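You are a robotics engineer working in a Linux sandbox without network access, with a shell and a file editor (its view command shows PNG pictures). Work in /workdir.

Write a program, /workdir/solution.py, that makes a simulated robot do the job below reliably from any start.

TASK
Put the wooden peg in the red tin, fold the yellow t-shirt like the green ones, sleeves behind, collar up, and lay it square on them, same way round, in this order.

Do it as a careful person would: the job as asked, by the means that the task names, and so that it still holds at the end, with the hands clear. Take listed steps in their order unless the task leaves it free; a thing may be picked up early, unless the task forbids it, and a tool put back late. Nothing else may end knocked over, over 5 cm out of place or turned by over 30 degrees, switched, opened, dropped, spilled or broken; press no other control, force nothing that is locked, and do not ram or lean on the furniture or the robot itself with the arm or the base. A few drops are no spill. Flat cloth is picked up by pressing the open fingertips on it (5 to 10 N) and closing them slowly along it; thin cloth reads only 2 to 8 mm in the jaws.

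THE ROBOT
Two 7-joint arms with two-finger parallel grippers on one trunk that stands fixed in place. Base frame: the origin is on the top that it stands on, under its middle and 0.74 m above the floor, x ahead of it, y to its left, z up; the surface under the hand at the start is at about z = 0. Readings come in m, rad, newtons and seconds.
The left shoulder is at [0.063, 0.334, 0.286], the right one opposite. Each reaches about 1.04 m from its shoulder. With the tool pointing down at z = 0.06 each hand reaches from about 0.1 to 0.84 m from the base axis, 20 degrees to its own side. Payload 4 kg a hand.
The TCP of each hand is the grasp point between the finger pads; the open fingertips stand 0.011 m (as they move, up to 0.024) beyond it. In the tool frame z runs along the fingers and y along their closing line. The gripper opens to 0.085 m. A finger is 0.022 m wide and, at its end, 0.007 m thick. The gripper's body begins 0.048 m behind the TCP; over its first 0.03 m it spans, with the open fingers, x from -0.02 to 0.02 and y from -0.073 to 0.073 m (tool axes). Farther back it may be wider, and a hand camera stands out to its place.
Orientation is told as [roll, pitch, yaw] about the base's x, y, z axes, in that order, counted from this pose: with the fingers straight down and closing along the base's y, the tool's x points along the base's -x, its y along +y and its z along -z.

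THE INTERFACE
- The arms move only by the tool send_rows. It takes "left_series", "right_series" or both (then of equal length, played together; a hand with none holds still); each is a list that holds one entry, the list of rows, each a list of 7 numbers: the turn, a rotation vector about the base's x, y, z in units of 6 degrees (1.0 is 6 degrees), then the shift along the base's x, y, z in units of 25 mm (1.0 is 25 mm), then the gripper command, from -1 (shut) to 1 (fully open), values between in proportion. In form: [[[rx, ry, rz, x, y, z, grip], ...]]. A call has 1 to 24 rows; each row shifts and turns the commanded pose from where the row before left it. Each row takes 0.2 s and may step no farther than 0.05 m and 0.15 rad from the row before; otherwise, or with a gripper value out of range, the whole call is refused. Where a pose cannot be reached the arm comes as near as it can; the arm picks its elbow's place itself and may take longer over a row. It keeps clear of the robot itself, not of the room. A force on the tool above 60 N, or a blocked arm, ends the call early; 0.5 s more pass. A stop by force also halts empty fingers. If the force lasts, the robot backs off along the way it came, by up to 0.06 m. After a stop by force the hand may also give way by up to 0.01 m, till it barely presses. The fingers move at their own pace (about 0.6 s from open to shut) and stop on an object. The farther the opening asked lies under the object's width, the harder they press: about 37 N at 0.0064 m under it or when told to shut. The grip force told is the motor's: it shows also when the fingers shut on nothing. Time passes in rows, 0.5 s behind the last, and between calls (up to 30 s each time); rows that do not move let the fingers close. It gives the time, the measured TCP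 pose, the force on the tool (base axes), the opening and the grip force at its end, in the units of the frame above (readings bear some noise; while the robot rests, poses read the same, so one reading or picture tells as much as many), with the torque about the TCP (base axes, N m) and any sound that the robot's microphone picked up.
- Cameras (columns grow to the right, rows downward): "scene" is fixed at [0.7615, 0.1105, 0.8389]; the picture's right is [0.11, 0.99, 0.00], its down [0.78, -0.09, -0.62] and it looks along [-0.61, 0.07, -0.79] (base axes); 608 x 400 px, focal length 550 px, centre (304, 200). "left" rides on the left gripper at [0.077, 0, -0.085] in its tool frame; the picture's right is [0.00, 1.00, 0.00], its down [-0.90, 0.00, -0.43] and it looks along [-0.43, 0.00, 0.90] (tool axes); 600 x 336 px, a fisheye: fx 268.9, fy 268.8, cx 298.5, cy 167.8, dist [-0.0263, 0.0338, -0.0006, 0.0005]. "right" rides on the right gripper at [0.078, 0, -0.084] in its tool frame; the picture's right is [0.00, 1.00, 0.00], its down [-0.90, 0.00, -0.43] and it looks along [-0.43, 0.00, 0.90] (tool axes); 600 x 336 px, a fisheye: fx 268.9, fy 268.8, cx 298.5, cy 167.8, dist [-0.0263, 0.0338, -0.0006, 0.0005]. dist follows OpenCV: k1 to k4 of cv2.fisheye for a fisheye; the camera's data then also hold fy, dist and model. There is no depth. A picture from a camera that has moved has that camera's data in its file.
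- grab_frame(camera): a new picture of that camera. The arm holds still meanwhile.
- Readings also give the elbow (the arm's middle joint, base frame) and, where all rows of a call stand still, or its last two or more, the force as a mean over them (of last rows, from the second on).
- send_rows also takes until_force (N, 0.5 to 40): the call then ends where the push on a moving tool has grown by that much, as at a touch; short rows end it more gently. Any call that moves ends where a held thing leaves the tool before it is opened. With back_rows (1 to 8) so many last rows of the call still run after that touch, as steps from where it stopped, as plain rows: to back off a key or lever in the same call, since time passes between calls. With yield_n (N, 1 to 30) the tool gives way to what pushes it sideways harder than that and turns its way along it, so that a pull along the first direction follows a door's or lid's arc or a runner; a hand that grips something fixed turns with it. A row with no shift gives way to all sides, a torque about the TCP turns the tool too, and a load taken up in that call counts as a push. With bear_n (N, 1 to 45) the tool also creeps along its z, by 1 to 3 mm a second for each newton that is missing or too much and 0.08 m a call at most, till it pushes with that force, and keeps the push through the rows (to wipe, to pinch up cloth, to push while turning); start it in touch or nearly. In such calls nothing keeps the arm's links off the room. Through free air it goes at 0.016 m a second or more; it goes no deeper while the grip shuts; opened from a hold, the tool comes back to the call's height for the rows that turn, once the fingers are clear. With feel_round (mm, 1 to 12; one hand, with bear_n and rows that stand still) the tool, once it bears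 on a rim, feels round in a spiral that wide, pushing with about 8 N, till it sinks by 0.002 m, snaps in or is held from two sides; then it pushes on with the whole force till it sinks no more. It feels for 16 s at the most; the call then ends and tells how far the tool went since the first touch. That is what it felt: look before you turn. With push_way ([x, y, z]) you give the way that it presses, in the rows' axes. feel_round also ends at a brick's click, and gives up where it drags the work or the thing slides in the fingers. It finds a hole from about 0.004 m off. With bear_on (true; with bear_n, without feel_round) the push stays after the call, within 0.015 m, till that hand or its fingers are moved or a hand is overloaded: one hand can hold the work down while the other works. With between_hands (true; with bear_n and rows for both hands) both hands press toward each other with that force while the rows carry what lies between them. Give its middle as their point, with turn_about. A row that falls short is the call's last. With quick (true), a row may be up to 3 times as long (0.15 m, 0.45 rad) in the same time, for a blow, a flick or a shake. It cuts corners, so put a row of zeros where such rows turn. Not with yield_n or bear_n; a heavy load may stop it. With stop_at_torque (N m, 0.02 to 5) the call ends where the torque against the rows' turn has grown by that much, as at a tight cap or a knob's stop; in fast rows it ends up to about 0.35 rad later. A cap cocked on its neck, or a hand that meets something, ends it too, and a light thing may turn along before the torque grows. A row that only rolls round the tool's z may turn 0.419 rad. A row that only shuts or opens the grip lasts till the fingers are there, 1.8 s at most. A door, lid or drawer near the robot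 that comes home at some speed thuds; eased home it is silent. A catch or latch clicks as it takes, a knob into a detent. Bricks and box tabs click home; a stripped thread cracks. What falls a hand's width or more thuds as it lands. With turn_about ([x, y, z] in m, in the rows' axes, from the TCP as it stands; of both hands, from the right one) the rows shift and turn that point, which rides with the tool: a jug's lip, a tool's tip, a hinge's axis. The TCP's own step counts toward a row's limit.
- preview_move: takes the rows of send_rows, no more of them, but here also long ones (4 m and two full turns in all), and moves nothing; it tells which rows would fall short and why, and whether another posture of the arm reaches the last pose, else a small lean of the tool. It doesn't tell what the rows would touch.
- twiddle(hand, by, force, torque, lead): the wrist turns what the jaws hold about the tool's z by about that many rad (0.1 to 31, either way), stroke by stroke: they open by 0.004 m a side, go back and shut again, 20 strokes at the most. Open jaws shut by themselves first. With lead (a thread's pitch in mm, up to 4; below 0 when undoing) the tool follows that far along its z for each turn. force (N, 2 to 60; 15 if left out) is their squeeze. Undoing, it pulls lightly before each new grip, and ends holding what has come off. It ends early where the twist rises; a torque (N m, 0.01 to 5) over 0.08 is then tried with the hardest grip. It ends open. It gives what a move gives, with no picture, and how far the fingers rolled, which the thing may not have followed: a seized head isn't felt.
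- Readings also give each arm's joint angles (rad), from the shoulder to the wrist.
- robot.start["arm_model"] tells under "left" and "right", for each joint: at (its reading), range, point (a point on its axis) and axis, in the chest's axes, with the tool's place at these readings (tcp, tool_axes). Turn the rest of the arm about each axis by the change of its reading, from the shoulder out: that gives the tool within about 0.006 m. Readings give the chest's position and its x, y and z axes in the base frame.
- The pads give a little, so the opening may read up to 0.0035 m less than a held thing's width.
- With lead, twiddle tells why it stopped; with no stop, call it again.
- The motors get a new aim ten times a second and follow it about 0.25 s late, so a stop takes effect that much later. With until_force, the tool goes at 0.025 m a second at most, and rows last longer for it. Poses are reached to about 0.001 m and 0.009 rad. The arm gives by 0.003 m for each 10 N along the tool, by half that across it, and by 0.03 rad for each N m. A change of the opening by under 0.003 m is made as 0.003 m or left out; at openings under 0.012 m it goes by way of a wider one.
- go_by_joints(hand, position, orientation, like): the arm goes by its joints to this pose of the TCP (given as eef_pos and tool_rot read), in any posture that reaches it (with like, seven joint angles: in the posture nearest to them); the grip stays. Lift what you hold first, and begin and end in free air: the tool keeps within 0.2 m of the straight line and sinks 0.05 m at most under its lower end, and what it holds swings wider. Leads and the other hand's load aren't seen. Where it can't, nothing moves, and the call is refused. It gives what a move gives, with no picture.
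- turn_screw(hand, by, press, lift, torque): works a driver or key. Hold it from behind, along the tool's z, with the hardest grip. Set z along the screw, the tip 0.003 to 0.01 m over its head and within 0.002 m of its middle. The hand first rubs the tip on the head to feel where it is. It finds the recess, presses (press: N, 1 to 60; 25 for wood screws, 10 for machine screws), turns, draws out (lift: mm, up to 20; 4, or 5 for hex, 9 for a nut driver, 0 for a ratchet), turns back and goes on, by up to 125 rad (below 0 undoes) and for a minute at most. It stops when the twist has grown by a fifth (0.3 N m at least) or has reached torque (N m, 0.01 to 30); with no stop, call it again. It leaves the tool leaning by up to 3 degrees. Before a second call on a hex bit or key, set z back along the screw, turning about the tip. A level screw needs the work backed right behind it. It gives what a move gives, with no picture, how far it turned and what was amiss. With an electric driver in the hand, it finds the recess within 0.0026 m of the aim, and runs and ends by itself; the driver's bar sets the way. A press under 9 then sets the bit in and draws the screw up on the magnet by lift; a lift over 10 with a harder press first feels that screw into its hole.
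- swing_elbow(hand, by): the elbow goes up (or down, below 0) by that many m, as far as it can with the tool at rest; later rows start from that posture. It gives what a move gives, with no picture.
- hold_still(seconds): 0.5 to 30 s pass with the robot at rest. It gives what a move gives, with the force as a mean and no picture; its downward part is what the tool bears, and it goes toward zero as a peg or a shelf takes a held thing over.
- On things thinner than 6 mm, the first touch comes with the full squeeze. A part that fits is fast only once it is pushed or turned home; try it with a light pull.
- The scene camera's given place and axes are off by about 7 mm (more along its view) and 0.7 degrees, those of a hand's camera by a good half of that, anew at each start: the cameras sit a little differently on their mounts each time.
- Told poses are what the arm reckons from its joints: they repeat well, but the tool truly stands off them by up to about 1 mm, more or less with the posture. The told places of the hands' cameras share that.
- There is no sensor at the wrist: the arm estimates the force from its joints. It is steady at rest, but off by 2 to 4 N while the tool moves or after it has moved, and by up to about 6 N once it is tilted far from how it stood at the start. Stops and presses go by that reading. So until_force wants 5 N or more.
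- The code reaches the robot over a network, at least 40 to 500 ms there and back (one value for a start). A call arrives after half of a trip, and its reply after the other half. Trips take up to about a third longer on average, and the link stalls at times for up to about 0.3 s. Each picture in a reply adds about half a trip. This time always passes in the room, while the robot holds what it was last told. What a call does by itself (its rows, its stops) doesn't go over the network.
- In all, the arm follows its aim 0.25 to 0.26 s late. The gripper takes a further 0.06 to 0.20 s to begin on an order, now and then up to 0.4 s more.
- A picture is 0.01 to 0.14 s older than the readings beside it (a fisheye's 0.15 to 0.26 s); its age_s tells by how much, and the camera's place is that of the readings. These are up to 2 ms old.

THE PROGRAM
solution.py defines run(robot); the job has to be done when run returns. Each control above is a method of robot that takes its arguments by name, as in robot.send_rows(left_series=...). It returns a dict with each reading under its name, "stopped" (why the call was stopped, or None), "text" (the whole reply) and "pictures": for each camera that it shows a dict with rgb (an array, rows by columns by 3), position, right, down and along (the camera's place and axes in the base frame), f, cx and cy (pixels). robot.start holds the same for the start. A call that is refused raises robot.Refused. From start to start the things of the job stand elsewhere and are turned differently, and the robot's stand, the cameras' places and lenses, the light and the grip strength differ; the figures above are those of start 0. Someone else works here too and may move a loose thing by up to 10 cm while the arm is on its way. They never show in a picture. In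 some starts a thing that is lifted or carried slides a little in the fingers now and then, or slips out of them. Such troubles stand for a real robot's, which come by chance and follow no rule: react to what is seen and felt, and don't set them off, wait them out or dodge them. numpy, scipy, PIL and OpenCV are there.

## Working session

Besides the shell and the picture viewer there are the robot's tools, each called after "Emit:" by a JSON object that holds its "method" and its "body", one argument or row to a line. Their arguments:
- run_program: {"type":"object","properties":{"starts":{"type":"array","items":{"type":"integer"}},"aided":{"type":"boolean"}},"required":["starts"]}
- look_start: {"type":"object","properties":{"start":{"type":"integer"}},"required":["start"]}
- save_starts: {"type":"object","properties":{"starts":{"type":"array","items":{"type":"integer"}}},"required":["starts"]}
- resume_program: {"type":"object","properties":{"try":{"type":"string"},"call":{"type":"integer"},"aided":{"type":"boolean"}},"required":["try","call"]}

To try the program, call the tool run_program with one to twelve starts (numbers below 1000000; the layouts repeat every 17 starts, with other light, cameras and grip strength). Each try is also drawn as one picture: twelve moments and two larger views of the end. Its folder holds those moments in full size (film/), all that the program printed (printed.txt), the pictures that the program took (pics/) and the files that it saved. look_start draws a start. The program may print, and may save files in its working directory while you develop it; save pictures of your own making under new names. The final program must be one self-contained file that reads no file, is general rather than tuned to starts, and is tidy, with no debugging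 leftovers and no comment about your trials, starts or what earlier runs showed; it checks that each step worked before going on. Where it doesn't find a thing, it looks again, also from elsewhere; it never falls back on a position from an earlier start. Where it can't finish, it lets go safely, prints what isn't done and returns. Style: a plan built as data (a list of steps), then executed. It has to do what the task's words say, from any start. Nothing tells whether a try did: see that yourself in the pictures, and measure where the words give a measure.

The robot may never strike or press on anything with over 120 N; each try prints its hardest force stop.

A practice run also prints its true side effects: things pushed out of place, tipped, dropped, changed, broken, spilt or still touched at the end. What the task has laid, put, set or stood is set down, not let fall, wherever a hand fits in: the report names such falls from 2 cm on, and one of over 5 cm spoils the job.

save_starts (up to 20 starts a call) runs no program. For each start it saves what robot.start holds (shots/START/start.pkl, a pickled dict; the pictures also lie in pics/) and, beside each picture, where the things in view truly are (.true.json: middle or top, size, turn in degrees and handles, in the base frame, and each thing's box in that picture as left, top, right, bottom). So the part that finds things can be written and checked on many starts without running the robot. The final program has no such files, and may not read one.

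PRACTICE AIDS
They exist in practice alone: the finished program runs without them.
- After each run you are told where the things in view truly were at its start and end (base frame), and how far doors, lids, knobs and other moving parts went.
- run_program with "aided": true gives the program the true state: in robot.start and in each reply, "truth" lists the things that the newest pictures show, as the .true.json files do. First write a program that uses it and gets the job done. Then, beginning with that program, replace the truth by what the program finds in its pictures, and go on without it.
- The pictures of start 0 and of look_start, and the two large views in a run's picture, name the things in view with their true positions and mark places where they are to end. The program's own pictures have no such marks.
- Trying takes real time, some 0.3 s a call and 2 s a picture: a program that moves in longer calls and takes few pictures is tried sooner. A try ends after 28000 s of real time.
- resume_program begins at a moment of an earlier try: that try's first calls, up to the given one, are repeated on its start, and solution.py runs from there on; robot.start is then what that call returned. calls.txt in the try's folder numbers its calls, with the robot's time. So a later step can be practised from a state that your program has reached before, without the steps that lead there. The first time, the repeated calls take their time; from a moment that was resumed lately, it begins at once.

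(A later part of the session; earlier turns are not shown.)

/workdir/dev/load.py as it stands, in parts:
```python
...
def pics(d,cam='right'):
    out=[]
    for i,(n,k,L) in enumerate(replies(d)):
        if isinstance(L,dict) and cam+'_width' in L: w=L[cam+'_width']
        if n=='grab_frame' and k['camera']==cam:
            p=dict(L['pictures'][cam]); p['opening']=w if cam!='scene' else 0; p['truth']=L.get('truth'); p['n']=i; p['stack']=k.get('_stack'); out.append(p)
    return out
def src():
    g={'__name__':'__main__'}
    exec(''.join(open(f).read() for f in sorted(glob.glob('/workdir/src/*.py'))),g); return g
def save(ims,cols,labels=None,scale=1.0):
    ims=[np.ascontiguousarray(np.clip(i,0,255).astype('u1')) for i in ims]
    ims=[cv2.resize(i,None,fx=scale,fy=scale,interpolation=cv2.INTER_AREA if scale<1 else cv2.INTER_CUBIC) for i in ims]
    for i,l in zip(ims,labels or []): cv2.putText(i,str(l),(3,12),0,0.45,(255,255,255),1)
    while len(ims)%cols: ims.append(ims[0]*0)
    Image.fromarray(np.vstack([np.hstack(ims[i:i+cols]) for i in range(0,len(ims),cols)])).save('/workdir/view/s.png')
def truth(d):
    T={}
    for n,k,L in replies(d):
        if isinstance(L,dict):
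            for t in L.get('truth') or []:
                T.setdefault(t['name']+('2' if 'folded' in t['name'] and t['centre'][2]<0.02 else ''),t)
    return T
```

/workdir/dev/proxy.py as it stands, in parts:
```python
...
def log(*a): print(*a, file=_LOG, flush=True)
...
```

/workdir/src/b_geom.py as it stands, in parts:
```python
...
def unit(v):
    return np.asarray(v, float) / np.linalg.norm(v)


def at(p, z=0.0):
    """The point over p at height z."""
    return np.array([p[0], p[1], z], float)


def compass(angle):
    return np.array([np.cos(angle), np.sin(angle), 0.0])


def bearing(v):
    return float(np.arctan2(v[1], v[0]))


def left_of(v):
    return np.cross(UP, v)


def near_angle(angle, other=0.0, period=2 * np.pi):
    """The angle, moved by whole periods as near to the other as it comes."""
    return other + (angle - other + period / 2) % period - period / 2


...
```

View /workdir/view/s.png

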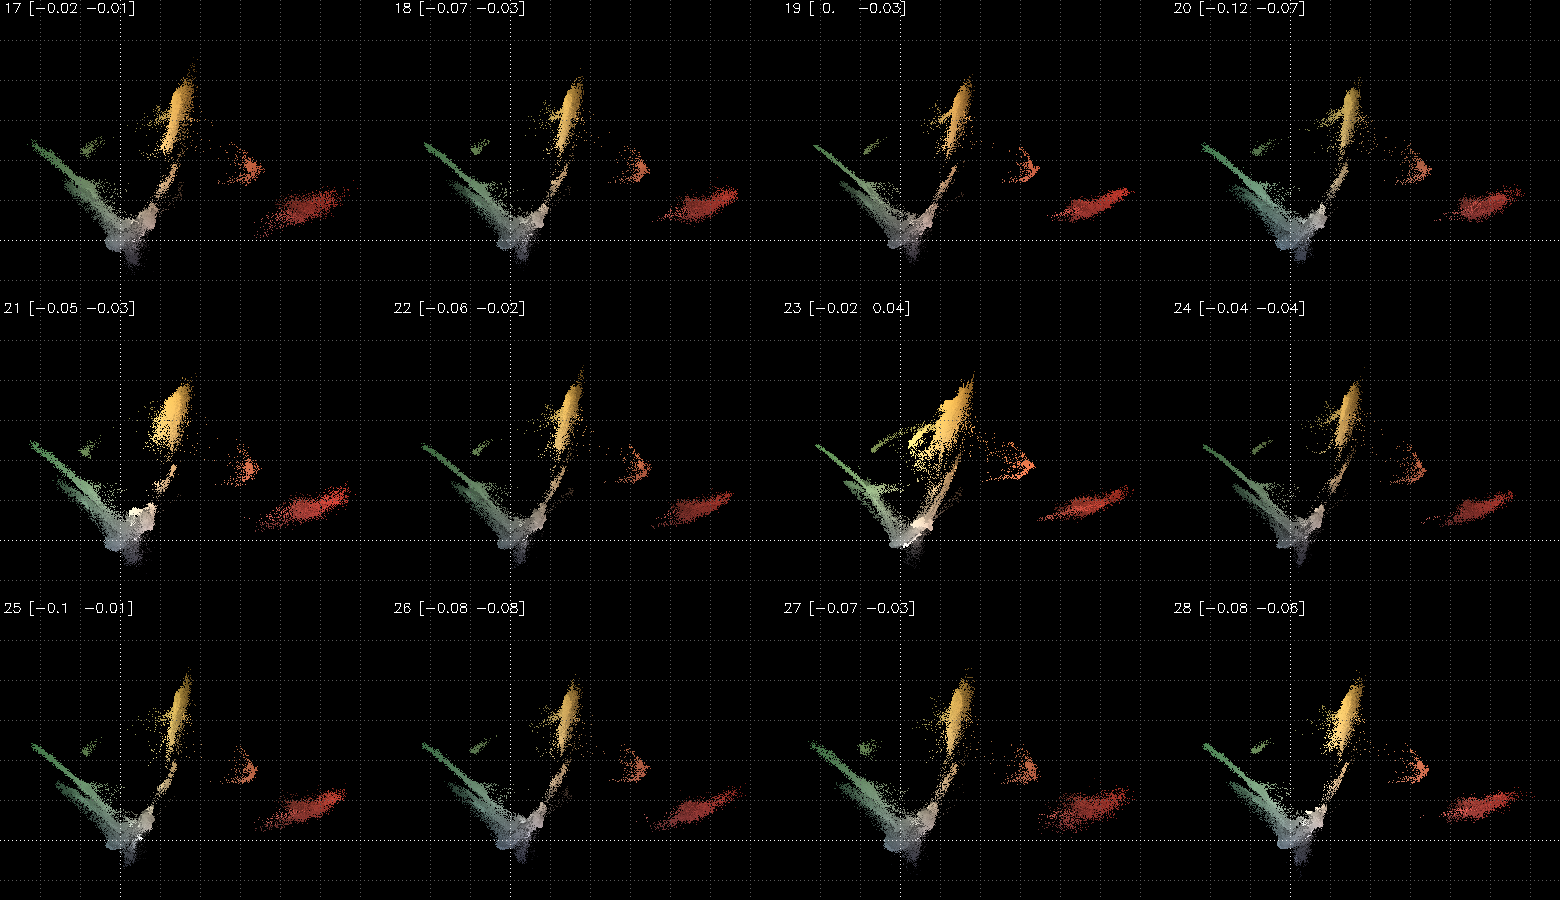

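```bash
cd /workdir && rm -f view/s.png && cat > src/d_eye.py <<'E'
# ---------------------------------------------------------------- seeing

def blur(layer, cells):
    return cv2.GaussianBlur(layer.astype(np.float32), (0, 0), cells)


def disc(cells):
    return cv2.getStructuringElement(cv2.MORPH_ELLIPSE, (cells, cells))


def morph(mask, how, cells):
    return cv2.morphologyEx(mask.astype(np.uint8), how, disc(cells)) > 0


class Lens:
    """A hand's fisheye camera, with its true seat on the mount and its colour cast."""

    def __init__(self):
        self.mount = np.zeros(6)    # shift and turn off the told place, in the camera's axes
        self.cast = np.zeros(2)     # redness and yellowness of the bare table

    @staticmethod
    def frame(picture):
        return np.array([picture["right"], picture["down"], picture["along"]])

    def rays(self, picture, points):
        told = (points - picture["position"]) @ self.frame(picture).T
        return (told - self.mount[:3]) @ Rotation.from_rotvec(self.mount[3:]).as_matrix()

    def pixels(self, picture, points):
        """Columns and rows of the points, and whether the fingers leave them in view."""
        rays = self.rays(picture, points)
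        radius = np.hypot(rays[..., 0], rays[..., 1]) + 1e-9
        angle = np.arctan2(radius, rays[..., 2])
        scale = angle * np.polyval([*picture["dist"][::-1], 1.0], angle ** 2) / radius
        across, down = rays[..., 0] * scale, rays[..., 1] * scale
        column, row = picture["cx"] + picture["f"] * across, picture["cy"] + picture["fy"] * down
        between_fingers = (np.abs(across) < 4.2 * picture["opening"] - 0.1) & (down < 0.48)
        clear = (angle < 1.0) & (row > 1) & ((down < 0.09) | between_fingers)
        return column.astype(np.float32), row.astype(np.float32), clear

    def calibrate(self, pictures):
        """Find the cast, and the seat with which the table's grain agrees in all pictures."""
        whole = Chart(self, pictures)
        tints = np.stack([whole.redness, whole.yellowness], -1)[whole.seen & whole.near((0.12, 0), 0.28)]
        self.cast = self.cast + np.median(tints[np.abs(tints).max(1) < 0.3], axis=0)
        charts = [Chart(self, [p]) for p in pictures]
        bare = np.array([morph(c.bare(), cv2.MORPH_ERODE, 9) for c in charts])
        shared = bare.sum(0) > 1
        if shared.sum() < 3000:
            return
        spots, shown = whole.place(np.argwhere(shared)[::4]), bare[:, shared][:, ::4]

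        def misfit(mount, grains):
            self.mount = mount
            values = []
            for picture, grain in zip(pictures, grains):
                ways = self.rays(picture, spots) @ self.frame(picture)
                seen_at = picture["position"] - ways * picture["position"][2] / ways[:, 2:]
                values.append(whole.sample(grain, seen_at))
            mean = (values * shown).sum(0) / shown.sum(0)
            return np.concatenate([(values - mean)[shown] / 0.02, mount / 0.005])

        for cells in (3.0, 1.8, 1.0):
            grains = [(blur(c.light * b, cells) / (blur(b, cells) + 1e-3)
                       - blur(c.light * b, 3 * cells) / (blur(b, 3 * cells) + 1e-3)) * b
                      for c, b in ((c, c.bare()) for c in charts)]
            self.mount = least_squares(misfit, self.mount, args=(grains,), loss="soft_l1", jac=(
                lambda m, g: np.stack([(misfit(m + d, g) - misfit(m - d, g)) / 6e-4
                                       for d in 3e-4 * np.eye(6)], 1)), max_nfev=15).x
        if np.abs(self.mount).max() > 0.03:
            self.mount = np.zeros(6)


class Chart:
    """A plan view of the level z, put together from pictures, and its colours as masks."""

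    CELL = 0.002
    ORIGIN = np.array([-0.25, -0.7])
    SHAPE = (600, 700)

    def __init__(self, lens, pictures, z=0.0):
        self.z = z
        self.points = self.place(np.stack(np.indices(self.SHAPE), -1))
        self.rgb = np.zeros((*self.SHAPE, 3), np.float32)
        finest = np.full(self.SHAPE, np.inf)
        for picture in pictures:
            column, row, clear = lens.pixels(picture, self.points)
            coarseness = np.linalg.norm(self.points - picture["position"], axis=-1)
            better = clear & (coarseness < finest)
            view = cv2.remap(picture["rgb"].astype(np.float32), column, row, cv2.INTER_LINEAR)
            self.rgb[better], finest[better] = view[better], coarseness[better]
        self.seen = np.isfinite(finest)
        red, green, blue = np.moveaxis(np.log(blur(self.rgb, 0.6) + 12), -1, 0)
        self.light = (red + green + blue) / 3
        self.redness = (red - green - lens.cast[0]) * self.seen
        self.yellowness = (green - blue - lens.cast[1]) * self.seen

    def place(self, cells):
        """Base coordinates of cells given as (row, column)."""
        flat = self.ORIGIN + self.CELL * np.asarray(cells, float)
        return np.concatenate([flat, np.full_like(flat[..., :1], self.z)], -1)

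    def sample(self, layer, points):
        cells = np.moveaxis((np.asarray(points)[..., :2] - self.ORIGIN) / self.CELL, -1, 0)
        return map_coordinates(layer.astype(np.float32, copy=False), cells, order=1)

    def near(self, point, radius):
        return np.linalg.norm(self.points[..., :2] - np.asarray(point)[:2], axis=-1) < radius

    def bare(self):
        grey = self.seen & (np.abs(self.redness + self.yellowness) < 0.15) & (self.yellowness - self.redness < 0.15)
        usual = np.median(self.light[grey]) if grey.any() else 0.0
        return morph(morph(grey & (self.light < usual + 0.3), cv2.MORPH_CLOSE, 3), cv2.MORPH_OPEN, 5)

    def yellow(self):
        return (self.yellowness > 0.38) & (self.redness > -0.03) & (self.redness < 0.48)

    def green(self):
        return (self.yellowness - self.redness > 0.22) & (self.redness < -0.03)

    def orange(self):
        return (self.redness > 0.42) & (self.yellowness > 0.22)

    def red(self):
        return (self.redness > 0.45) & (self.redness > 2.4 * self.yellowness)

    def wooden(self):
        return ((self.redness + self.yellowness > 0.3) & (self.yellowness > 0.13) & (self.yellowness < 0.5)
                & (self.redness > 0.05) & (self.redness < 0.48))

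    def blobs(self, mask, least_area):
        """The mask's patches with their holes filled, largest first."""
        outlines, _ = cv2.findContours(mask.astype(np.uint8), cv2.RETR_EXTERNAL, cv2.CHAIN_APPROX_NONE)
        outlines = [o for o in outlines if cv2.contourArea(o) * self.CELL ** 2 > least_area]
        return [Blob(self, o) for o in sorted(outlines, key=cv2.contourArea, reverse=True)]


class Blob:
    """A patch of a chart, with the smallest rectangle round it."""

    def __init__(self, chart, outline):
        self.mask = cv2.drawContours(np.zeros(chart.SHAPE, np.uint8), [outline], -1, 1, cv2.FILLED) > 0
        self.outline = chart.place(outline[:, 0, ::-1])
        self.points = chart.points[self.mask]
        self.area = len(self.points) * chart.CELL ** 2
        self.whole = bool(chart.seen[morph(self.mask, cv2.MORPH_DILATE, 5)].all())
        corners = chart.place(cv2.boxPoints(cv2.minAreaRect(outline))[:, ::-1])
        short, long = sorted([corners[1] - corners[0], corners[2] - corners[1]], key=np.linalg.norm)
        self.middle, self.axis = corners.mean(0), unit(long)
        self.length, self.width = np.linalg.norm([long, short], axis=1) + chart.CELL
        self.fullness = self.area / (self.length * self.width)


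E
cat > /tmp/t.py <<'E'
import sys; sys.path.insert(0,'/workdir/dev')
from load import *
globals().update(src())
ims=[];lab=[]; M={}
for s in range(17,29):
    d=f'006_start{s}'; P=pics(d); T=truth(d); L=Lens(); t=time.time(); L.calibrate(P); t=time.time()-t; M[s]=(L.mount,L.cast)
    out=[]
    for lens in (Lens(),L):
        lens.cast=L.cast; e=[]
        for p in P:
            c=Chart(lens,[p],0.010); tp=np.array(T['wooden peg']['centre'])
            b=[b for b in c.blobs(morph(c.wooden(),cv2.MORPH_CLOSE,5)&c.near(tp,0.075),4e-4) if b.whole]
            if b: e.append((b[0].middle-tp)[:2]*1000)
        out.append(np.round(e,0).astype(int).tolist())
    print(s,np.round(L.mount*1000,1),f'{t:.1f}s',out[0],'->',out[1])
    if s in(17,20,23,24,27,28):
        c=Chart(L,P[:4]); im=c.rgb.copy(); im[c.bare()]*=[0.7,0.7,1.5]; ims.append(im); lab.append(s)
save(ims,3,lab,0.6); pickle.dump(M,open('/tmp/M.pkl','wb'))
E
python3 /tmp/t.py
```

```text
17 [ 0.6 -4.4  4.2 -4.3 -5.4 -4.4] 6.6s [[1, 9], [0, 1], [-1, 1], [4, 2], [2, 6]] -> [[-1, 2], [0, 2], [-1, 3], [1, 2], [-1, 2]]
18 [  2.4   1.   -2.5 -12.1   0.7  -3.7] 11.3s [[-11, -8], [5, -2], [4, 5], [-6, 4], [-7, -3]] -> [[-5, -3], [-3, -2], [-1, 0], [-2, -1], [-3, -2]]
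19 [ 5.3  0.  -6.2 -2.7  5.9  3.3] 9.3s [[-4, -13], [-2, 8], [-4, 9], [-10, -1], [-4, -8]] -> [[-3, 0], [-1, 2], [-1, 3], [-1, 2], [-2, 1]]
20 [ 4.5  5.4 -5.7  5.7 -1.8  8. ] 10.6s [[-2, -8], [-3, 0], [2, 5], [-5, 1]] -> [[2, 2], [0, 0], [2, 3], [0, 3]]
21 [ 4.   1.4 -4.5 -4.7  1.3  3.4] 9.4s [[-1, -13], [5, 0], [5, 3], [-3, 0]] -> [[2, -4], [3, -3], [3, -1], [3, -1]]
22 [ 2.2  2.5 -6.7 -1.6 -1.4 -5.2] 11.3s [[-3, -7], [-1, -6], [1, 1], [-4, 0], [-1, -2]] -> [[-3, -3], [-3, -3], [-1, -1], [-1, 0], [0, 0]]
23 [  4.4  -0.2   4.3 -12.1   7.  -13.6] 10.8s [[-6, -3], [10, 14], [2, 15], [-10, 7]] -> [[-2, 0], [-1, 5], [-1, 2], [-2, 1]]
24 [-2.2  3.7 -1.1  5.1 -4.6  5.3] 10.5s [[-3, 1], [-3, -10], [3, -6], [2, 0]] -> [[-1, -3], [-2, -4], [1, -2], [0, -2]]
25 [ 2.   2.7  0.9 -5.6 -1.9  0.9] 7.7s [[-8, -2], [6, 1], [-2, 7]] -> [[-2, -1], [0, 0], [0, 1]]
26 [ 3.6  1.8 -4.6  3.4  2.4 -3.8] 11.6s [[6, -10], [3, -2], [3, 3], [-1, -4]] -> [[3, -2], [2, -3], [5, 0], [3, -1]]
27 [1.3 3.2 2.9 7.  9.2 6.4] 10.7s [[0, -6], [-1, 13], [-4, 9], [-6, 2], [-3, -1]] -> [[0, 2], [0, 2], [1, 2], [1, 2], [1, 2]]
28 [ 0.1 -4.4  3.1 -5.1 -5.8  8. ] 9.7s [[0, 4], [-2, 0], [2, -4], [4, 0], [4, 1]] -> [[2, -1], [2, 0], [3, 0], [2, 0], [3, 0]]
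```

```bash
cd /workdir && rm -f view/s.png && cat > src/e_find.py <<'E'
# ---------------------------------------------------------------- finding things

PEG_HEIGHT = 0.016
TIN_HEIGHT = 0.04


@dataclass
class Frame:
    """A place on the table with a direction: ahead along the axis, aside to the left of it."""
    origin: np.ndarray
    axis: np.ndarray

    def point(self, ahead, aside=0.0, z=0.0):
        return at(self.origin + ahead * self.axis + aside * left_of(self.axis), z)

    def measure(self, points):
        offset = np.asarray(points) - self.origin
        return offset @ self.axis, offset @ left_of(self.axis)


def fit_line(points, way):
    """The straight line through most of the points, as a frame that points roughly that way."""
    line = cv2.fitLine(np.float32(points[:, :2] * 1000), cv2.DIST_HUBER, 0, 0.01, 0.001).ravel()
    axis = at(line[:2])
    return Frame(at(line[2:] / 1000), axis * np.sign(axis @ way))


def find_table_edge(chart):
    """The table's front edge: the axis points off the table."""
    bare = chart.bare()
    beyond = chart.seen & ~bare & ~morph(chart.yellow() | chart.green(), cv2.MORPH_DILATE, 7)
    rim = bare & morph(morph(beyond, cv2.MORPH_OPEN, 11), cv2.MORPH_DILATE, 3)
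    lines = cv2.HoughLines(rim.astype(np.uint8), 2, np.radians(0.5), 80)
    for reach, angle in [] if lines is None else lines[:, 0]:
        normal = np.array([np.sin(angle), np.cos(angle), 0.0])
        distance = reach * chart.CELL + at(chart.ORIGIN) @ normal
        outward = normal * np.sign(distance)
        if outward[0] > 0.3 and abs(distance) > 0.25:
            points = chart.points[rim]
            line = fit_line(points[np.abs(points @ normal - distance) < 0.012], left_of(outward))
            return Frame(line.origin, -left_of(line.axis))
    return None


def find_tin(chart):
    for blob in chart.blobs(morph(chart.red(), cv2.MORPH_CLOSE, 5), 0.006):
        if blob.whole and blob.fullness > 0.8 and blob.width > 0.06 and blob.length < 0.22:
            return blob
    return None


def find_peg(chart):
    """The slim wooden thing that lies on the table, on the pile or in the tin."""
    cloth = morph(morph(chart.yellow(), cv2.MORPH_OPEN, 11), cv2.MORPH_DILATE, 7)
    ground = chart.bare() | chart.red() | chart.green()
    wood = morph(morph(chart.wooden() & ~cloth, cv2.MORPH_CLOSE, 5), cv2.MORPH_OPEN, 3)
    pegs = []
    for blob in chart.blobs(wood, 5e-4):
        if blob.whole and 0.07 < blob.length < 0.14 and blob.width < 0.035 and blob.fullness > 0.55:
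            ring = morph(blob.mask, cv2.MORPH_DILATE, 15) & ~morph(blob.mask, cv2.MORPH_DILATE, 7)
            pegs.append((ground[ring].mean(), blob))
    share, peg = max(pegs, key=lambda p: p[0], default=(0, None))
    return peg if share > 0.5 else None


def middle_of(chart, mask):
    """The middle of the mask's largest patch, if there is one as large as a coin."""
    blobs = chart.blobs(morph(mask, cv2.MORPH_OPEN, 3), 2.5e-4)
    return blobs[0].points.mean(0) if blobs else None


@dataclass
class Pile:
    frame: Frame        # at its middle; the axis points from the collar to the fold
    length: float
    width: float
    height: float
    emblem: np.ndarray  # the printed pot


def find_pile(chart):
    """The green oblong with a printed pot on it; the pot lies far from the collar."""
    for blob in chart.blobs(morph(chart.green() | chart.orange(), cv2.MORPH_OPEN, 7), 0.03):
        pot = middle_of(chart, chart.orange() & blob.mask)
        if pot is None or not blob.whole or blob.fullness < 0.7 or blob.length > 0.36:
            continue
        down = compass(near_angle(bearing(blob.axis), bearing(pot - blob.middle), np.pi / 2))
        frame, length, width = square_up(blob, Frame(blob.middle, down))
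        return Pile(frame, length, width, chart.z, pot)
    return None


def square_up(blob, frame):
    """Middle, direction, length and width of a folded shirt, by its two sides and its fold."""
    ahead, aside = frame.measure(blob.outline)
    waist = np.abs(ahead - (ahead.max() + ahead.min()) / 2) < 0.33 * np.ptp(ahead)
    sides = [fit_line(blob.outline[waist & (sign * aside > 0)], frame.axis) for sign in (1, -1)]
    frame = Frame((sides[0].origin + sides[1].origin) / 2, unit(sides[0].axis + sides[1].axis))
    width = frame.measure(sides[0].origin)[1] - frame.measure(sides[1].origin)[1]
    ahead, aside = frame.measure(blob.outline)
    top, foot = ahead.min(), np.median(ahead[(np.abs(aside) < 0.35 * width) & (ahead > 0)])
    return Frame(frame.point((top + foot) / 2), frame.axis), foot - top, width


def height_of(marks):
    """The height of a mark from pairs of a camera's place and where it sees the mark at z = 0."""
    rows = [np.column_stack([np.eye(2), (seen - eye)[:2] / eye[2]]) for eye, seen in marks]
    return np.linalg.lstsq(np.vstack(rows), np.concatenate([s[:2] for _, s in marks]), rcond=None)[0][2]


@dataclass
class Shirt:
    blob: Blob
    collar: Frame       # between the collar's two points; the axis points toward the hem
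    hem: dict           # by side, +1 for left of the axis: frames at the hem's corners, axis along the hem

    def hem_width(self):
        return float(np.linalg.norm(self.hem[1].origin - self.hem[-1].origin))


def find_collar(chart, blob):
    """The collar lies beyond the printed plant: two points with a hollow between them."""
    inner = morph(blob.mask, cv2.MORPH_ERODE, 7)
    pot, leaves = middle_of(chart, chart.orange() & inner), chart.points[chart.green() & inner]
    if pot is None or len(leaves) < 50:
        return None
    frame = Frame(leaves.mean(0), unit(pot - leaves.mean(0)))
    for _ in range(3):
        ahead, aside = frame.measure(blob.outline)
        top = [np.flatnonzero((ahead < 0.05) & (np.abs(aside - sign * 0.055) < 0.035)) for sign in (1, -1)]
        if not all(len(t) for t in top):
            return None
        left, right = (blob.outline[t[ahead[t] < ahead[t].min() + 0.002]].mean(0) for t in top)
        frame = Frame(at((left + right) / 2), unit(left_of(right - left)))
    ahead, aside = frame.measure(blob.outline)
    hollow = ahead[np.abs(aside) < 0.015].min()
    return frame if 0.004 < hollow < 0.04 and 0.08 < np.linalg.norm(left - right) < 0.16 else None


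def find_hem(blob, collar):
    """The two corners at the end that lies away from the collar."""
    ahead, aside = collar.measure(blob.outline)
    count = len(ahead)
    tips = {side: int(np.argmax(ahead + 0.8 * side * aside)) for side in (1, -1)}
    corners = {}
    for side, tip in tips.items():
        sense = 1 if (tips[-side] - tip) % count < count / 2 else -1
        edges = []
        for way in (sense, -sense):
            edge = blob.outline[(tip + way * np.arange(5, 42)) % count]
            edges.append(fit_line(edge, edge[-1] - edge[0]))
        hem, seam = edges
        if abs(hem.axis @ seam.axis) > 0.75:
            return None
        crossing = seam.measure(hem.origin)[1] / (hem.axis @ left_of(seam.axis))
        corners[side] = Frame(hem.point(-crossing), hem.axis)
    return corners


def find_cloth(chart):
    blobs = chart.blobs(morph(chart.yellow(), cv2.MORPH_OPEN, 3), 0.02)
    return blobs[0] if blobs and blobs[0].whole else None


def find_shirt(chart):
    blob = find_cloth(chart)
    collar = blob and find_collar(chart, blob)
    hem = collar and find_hem(blob, collar)
    return Shirt(blob, collar, hem) if hem else None


E
cat >> dev/load.py <<'E'
def mark(im,c,p,col=(255,0,255),r=2):
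    q=(np.asarray(p)[:2]-c.ORIGIN)/c.CELL; cv2.circle(im,(int(round(q[1])),int(round(q[0]))),r,col,-1)
def seg(im,c,p,q,col=(255,0,255)):
    a,b=[(np.asarray(x)[:2]-c.ORIGIN)/c.CELL for x in(p,q)]; cv2.line(im,(int(round(a[1])),int(round(a[0]))),(int(round(b[1])),int(round(b[0]))),col,1)
E
cat > /tmp/t.py <<'E'
import sys; sys.path.insert(0,'/workdir/dev')
from load import *
globals().update(src()); M=pickle.load(open('/tmp/M.pkl','rb'))
ims=[];lab=[]; mm=lambda v:np.round(np.array(v)*1000).astype(int).tolist()
for s in range(17,29):
    d=f'006_start{s}'; P=pics(d); T=truth(d); L=Lens(); L.mount,L.cast=M[s]
    c=Chart(L,P[:4],0.004); e=find_table_edge(c); o=f'{s} edge {np.degrees(bearing(e.axis)):.1f} {e.origin@e.axis:.3f}'
    peg=find_peg(Chart(L,P[:4],0.01)); o+=f" peg {mm(peg.middle-T['wooden peg']['centre'])[:2]} {np.degrees(near_angle(bearing(peg.axis)-np.radians(T['wooden peg']['yaw']),0,np.pi)):.0f}" if peg else ' NOPEG'
    tin=find_tin(Chart(L,P[:4],0.04)); o+=f" tin {mm(tin.middle-T['red tin']['centre'])[:2]} {np.degrees(near_angle(bearing(tin.axis)-np.radians(T['red tin']['yaw']+90),0,np.pi)):.0f} {mm([tin.length,tin.width])}" if tin else ' NOTIN'
    pl=find_pile(Chart(L,P[:4],0.04)); tp=T['folded green t-shirt']
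    o+=f" pile {mm(pl.frame.measure(np.array(tp['centre'])))} {np.degrees(bearing(pl.frame.axis))+90-tp['yaw']:.1f} {mm([pl.length,pl.width])}" if pl else ' NOPILE'
    marks=[]
    for p in P:
        k=Chart(L,[p]); b=[b for b in k.blobs(k.orange()&k.near(pl.emblem,0.1),5e-4) if b.whole]
        if b: marks.append((p['position'],b[0].points.mean(0)))
    o+=f' h {len(marks)} {height_of(marks):.3f}'
    c=Chart(L,P[:2],0.004); sh=find_shirt(c); ts=T['yellow gardening t-shirt']
    im=c.rgb.copy()
    if sh:
        o+=f" collar {mm(sh.collar.measure(np.array(ts['neck'])))} {np.degrees(bearing(sh.collar.axis)-bearing(np.array(ts['own_corners'][1])-ts['own_corners'][0]))+90:.1f} hem {mm(sh.hem[-1].origin-ts['own_corners'][0])[:2]} {mm(sh.hem[1].origin-ts['own_corners'][1])[:2]}"
        seg(im,c,sh.collar.point(0,-0.057),sh.collar.point(0,0.057)); mark(im,c,sh.collar.point(0.05,-0.096))
        for f in sh.hem.values(): seg(im,c,f.point(0),f.point(0.08))
    else: o+=' NOSHIRT'
    print(o)
    if s in(17,21,23,24,27,28): ims.append(im[100:400,150:460]); lab.append(s)
save(ims,3,lab,1.5)
E
python3 /tmp/t.py
```

```text
Traceback (most recent call last):
  File "/tmp/t.py", line 14, in <module>
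    k=Chart(L,[p]); b=[b for b in k.blobs(k.orange()&k.near(pl.emblem,0.1),5e-4) if b.whole]
                                                            ^^^^^^^^^
AttributeError: 'NoneType' object has no attribute 'emblem'
```

```bash
cd /workdir && cat > /tmp/t2.py <<'E'
import sys; sys.path.insert(0,'/workdir/dev')
from load import *
globals().update(src()); M=pickle.load(open('/tmp/M.pkl','rb'))
ims=[]
for s in (17,23,26):
    d=f'006_start{s}'; P=pics(d); T=truth(d); L=Lens(); L.mount,L.cast=M[s]
    c=Chart(L,P[:4],0.04); m=morph(c.green()|c.orange(),cv2.MORPH_OPEN,7)
    for b in c.blobs(m,0.03): print(s,b.area,b.whole,b.fullness,b.length,b.width,middle_of(c,c.orange()&b.mask))
    im=c.rgb.copy(); im[m]*=[1.3,0.7,1.3]; ims.append(im[200:560,330:700])
save(ims,3,scale=1.3)
E
python3 /tmp/t2.py
```

```text
17 0.043831999999999996 True 0.8525065651216459 0.23393102422918763 0.2197888886054566 None
23 0.044336 True 0.864182130048339 0.242 0.21200000000000008 None
26 0.042887999999999996 True 0.8345033947032844 0.23534523779156075 0.2183746750430835 None
```

View /workdir/view/s.png

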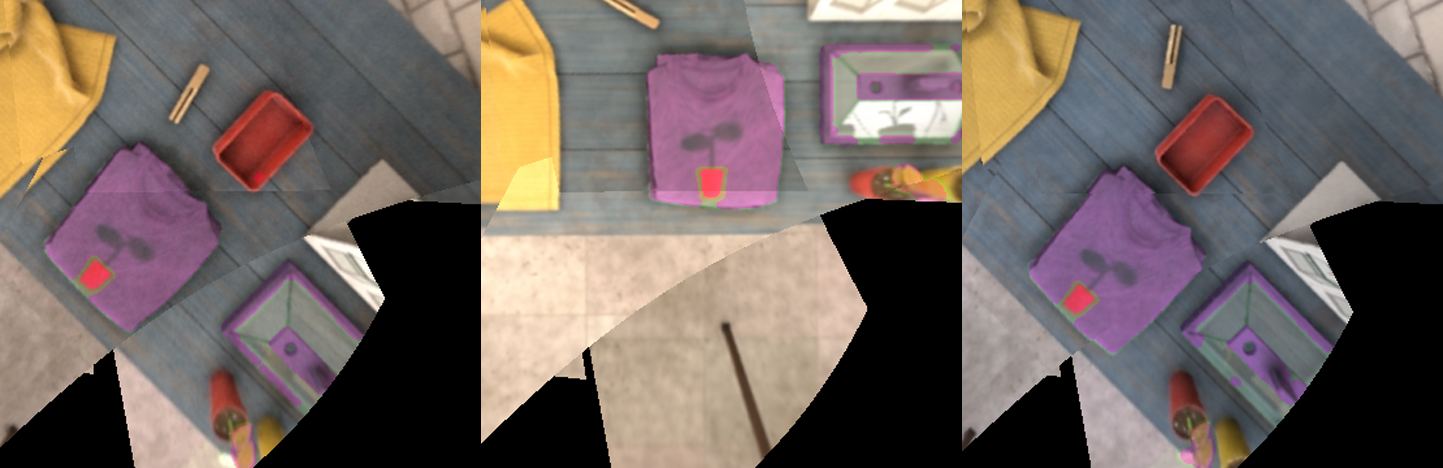

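```bash
cd /workdir && rm -f view/s.png && python3 - <<'E'
s=open('src/e_find.py').read()
s=s.replace("""    for blob in chart.blobs(morph(chart.green() | chart.orange(), cv2.MORPH_OPEN, 7), 0.03):""","""    cloth = chart.green() | morph(chart.orange() & ~chart.red(), cv2.MORPH_DILATE, 7)
    for blob in chart.blobs(morph(cloth, cv2.MORPH_OPEN, 7), 0.03):""")
open('src/e_find.py','w').write(s)
E
python3 /tmp/t.py
```

```text
17 edge -44.7 0.417 peg [1, 2] 1 tin [-5, -1] -1 [145, 103] pile [10, -1] 1.0 [230, 206] h 1 0.158 NOSHIRT
18 edge -45.0 0.414 peg [-2, -1] 2 tin [-6, -8] -1 [143, 106] pile [8, 5] -0.7 [227, 201] h 2 0.029 NOSHIRT
19 edge -44.9 0.416 peg [-1, 1] 2 tin [-5, -1] 0 [145, 106] pile [11, 1] 1.3 [230, 205] h 1 0.179 NOSHIRT
20 edge -44.8 0.415 peg [0, 3] 0 tin [-4, -2] 0 [146, 104] pile [11, -2] 1.8 [230, 206] h 1 0.131 NOSHIRT
21 edge -45.0 0.420 peg [3, -1] 1 tin [0, -6] -1 [144, 102] pile [6, 0] 1.2 [230, 207] h 1 0.164 NOSHIRT
22 edge -44.9 0.414 peg [-1, 0] -0 tin [-5, -7] -0 [148, 103] pile [11, 3] 1.2 [230, 205] h 1 0.164 NOSHIRT
23 edge 0.2 0.517 peg [-2, 1] -1 tin [2, 1] -0 [154, 93] pile [5, 0] 0.4 [232, 206] h 4 0.036 NOSHIRTTraceback (most recent call last):
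  File "/tmp/t.py", line 14, in <module>
    k=Chart(L,[p]); b=[b for b in k.blobs(k.orange()&k.near(pl.emblem,0.1),5e-4) if b.whole]
                                                            ^^^^^^^^^
AttributeError: 'NoneType' object has no attribute 'emblem'
```

```bash
cd /workdir && cat > /tmp/t2.py <<'E'
import sys; sys.path.insert(0,'/workdir/dev')
from load import *
globals().update(src()); M=pickle.load(open('/tmp/M.pkl','rb'))
ims=[]
for s in (17,23,24):
    d=f'006_start{s}'; P=pics(d); T=truth(d); L=Lens(); L.mount,L.cast=M[s]
    c=Chart(L,P[:2],0.004); b=c.blobs(morph(c.yellow(), cv2.MORPH_OPEN, 3), 0.02)[0]; print(b.whole); col=find_collar(c,b); print(col, find_hem(b,col) if col else 0)
    im=c.rgb.copy()
    for p in b.outline: mark(im,c,p,r=0)
    im[c.green()]=(0,255,0); im[c.orange()]=(255,0,0)
    ims.append(im[110:400,170:450])
save(ims,3,scale=1.9)
E
python3 /tmp/t2.py
```

```text
True
Frame(origin=array([ 0.0646, -0.1765,  0.    ]), axis=array([ 0.89336325,  0.44933518, -0.        ])) None
False
Frame(origin=array([ 0.2565 , -0.31555,  0.     ]), axis=array([ 0.28734789,  0.95782629, -0.        ])) None
True
Frame(origin=array([ 0.02685, -0.1625 ,  0.     ]), axis=array([ 0.90560964,  0.42411224, -0.        ])) None
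```

View /workdir/view/s.png

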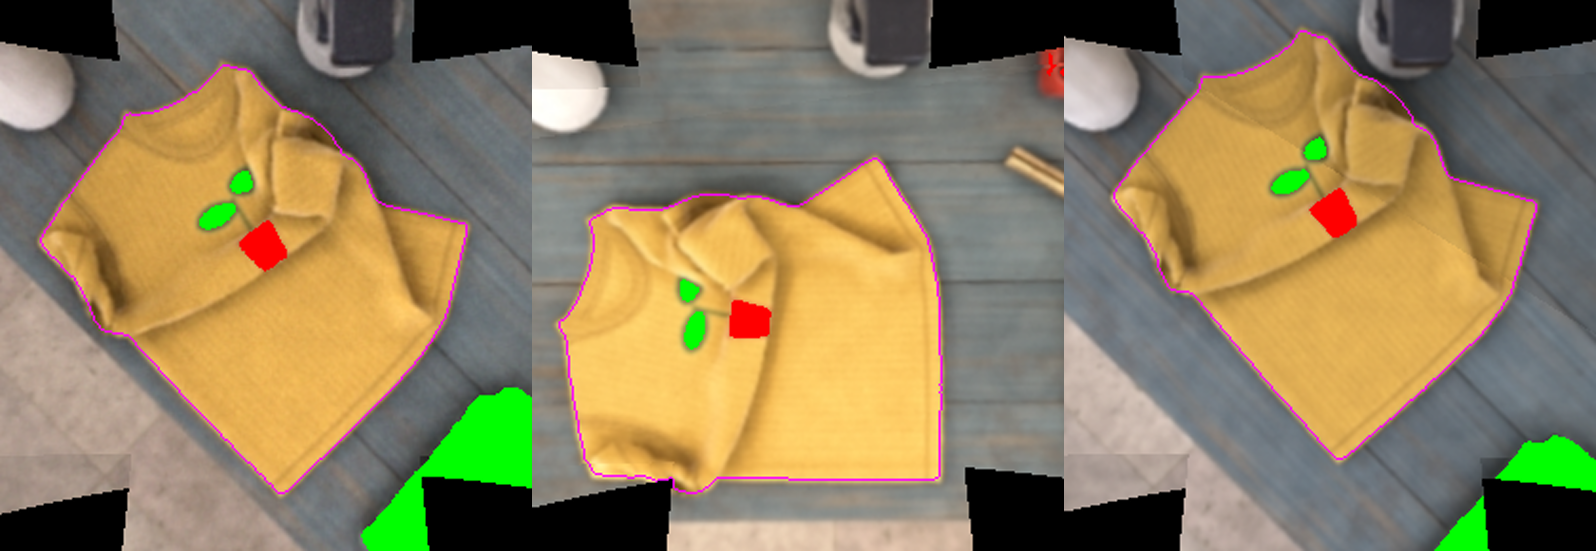

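```bash
cd /workdir && rm -f view/s.png && python3 - <<'E'
s=open('src/e_find.py').read()
a=s.index('def find_hem'); b=s.index('def find_cloth')
s=s[:a]+'''def find_hem(blob, collar):
    """The two sharpest corners of the end that lies away from the collar."""
    outline, count = blob.outline, len(blob.outline)
    before, after = np.roll(outline, 25, 0) - outline, np.roll(outline, -25, 0) - outline
    angle = np.arctan2(np.cross(after, before)[:, 2], (after * before).sum(1))
    angle = (angle * np.sign(np.cross(outline, np.roll(outline, -1, 0))[:, 2].sum())) % (2 * np.pi)
    distance = np.linalg.norm(outline - collar.origin, axis=1)
    angle[distance < 0.64 * distance.max()] = np.inf
    first = np.argmin(angle)
    second = np.argmin(np.where(np.linalg.norm(outline - outline[first], axis=1) > 0.13, angle, np.inf))
    if angle[second] > np.radians(125):
        return None
    corners = []
    for tip, other in ((first, second), (second, first)):
        sense = 1 if (other - tip) % count < count / 2 else -1
        hem, seam = (fit_line(edge, edge[-1] - edge[0]) for edge in
                     (outline[(tip + way * np.arange(5, 42)) % count] for way in (sense, -sense)))
        if abs(hem.axis @ seam.axis) > 0.8:
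            return None
        crossing = seam.measure(hem.origin)[1] / (hem.axis @ left_of(seam.axis))
        corners.append(Frame(hem.point(-crossing), hem.axis))
    return dict(zip((-1, 1), sorted(corners, key=lambda c: collar.measure(c.origin)[1])))


'''+s[b:]
s=s.replace('''
    def hem_width(self):
        return float(np.linalg.norm(self.hem[1].origin - self.hem[-1].origin))
''','')
open('src/e_find.py','w').write(s)
t=open('/tmp/t.py').read()
t=t.replace("    for p in P:\n        k=","    for p in P if pl else []:\n        k=").replace("o+=f' h {len(marks)} {height_of(marks):.3f}'","").replace("Chart(L,P[:2],0.004)","Chart(L,P[:4],0.004)")
open('/tmp/t.py','w').write(t)
E
python3 /tmp/t.py | sed 's/edge.*pile/pile/'
```

```text
17 pile [10, -1] 1.0 [230, 206] collar [11, -2] -28.9 hem [0, 2] [1, 1]
18 pile [8, 5] -0.7 [227, 201] collar [13, 0] -28.7 hem [-5, 0] [0, -2]
19 pile [11, 1] 1.3 [230, 205] collar [11, 0] -27.4 hem [-3, 2] [0, 1]
20 pile [11, -2] 1.8 [230, 206] collar [8, 0] -26.8 hem [-1, 4] [2, 1]
21 pile [6, 0] 1.2 [230, 207] collar [8, 3] -28.3 hem [1, 0] [5, -1]
22 pile [11, 3] 1.2 [230, 205] collar [12, 0] -28.0 hem [-4, 2] [2, -1]
23 pile [5, 0] 0.4 [232, 206] collar [11, 2] 332.6 hem [-2, 1] [1, 0]
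24 edge -45.1 0.462 peg [0, -2] 0 tin [-5, -5] -1 [145, 101] NOPILE collar [12, 1] -27.6 hem [-3, 1] [1, -1]
25 pile [10, 0] 2.2 [232, 205] collar [11, 1] -28.8 hem [-1, 4] [2, 1]
26 pile [6, 3] 0.1 [229, 202] collar [8, 0] -27.6 hem [0, 1] [4, 0]
27 edge -44.8 0.465 peg [1, 2] -0 tin [-4, -3] 0 [147, 104] NOPILE collar [9, -1] -27.5 hem [0, 4] [4, 2]
28 pile [7, 1] 1.5 [230, 205] collar [9, 3] -27.8 hem [2, 1] [3, -1]
```

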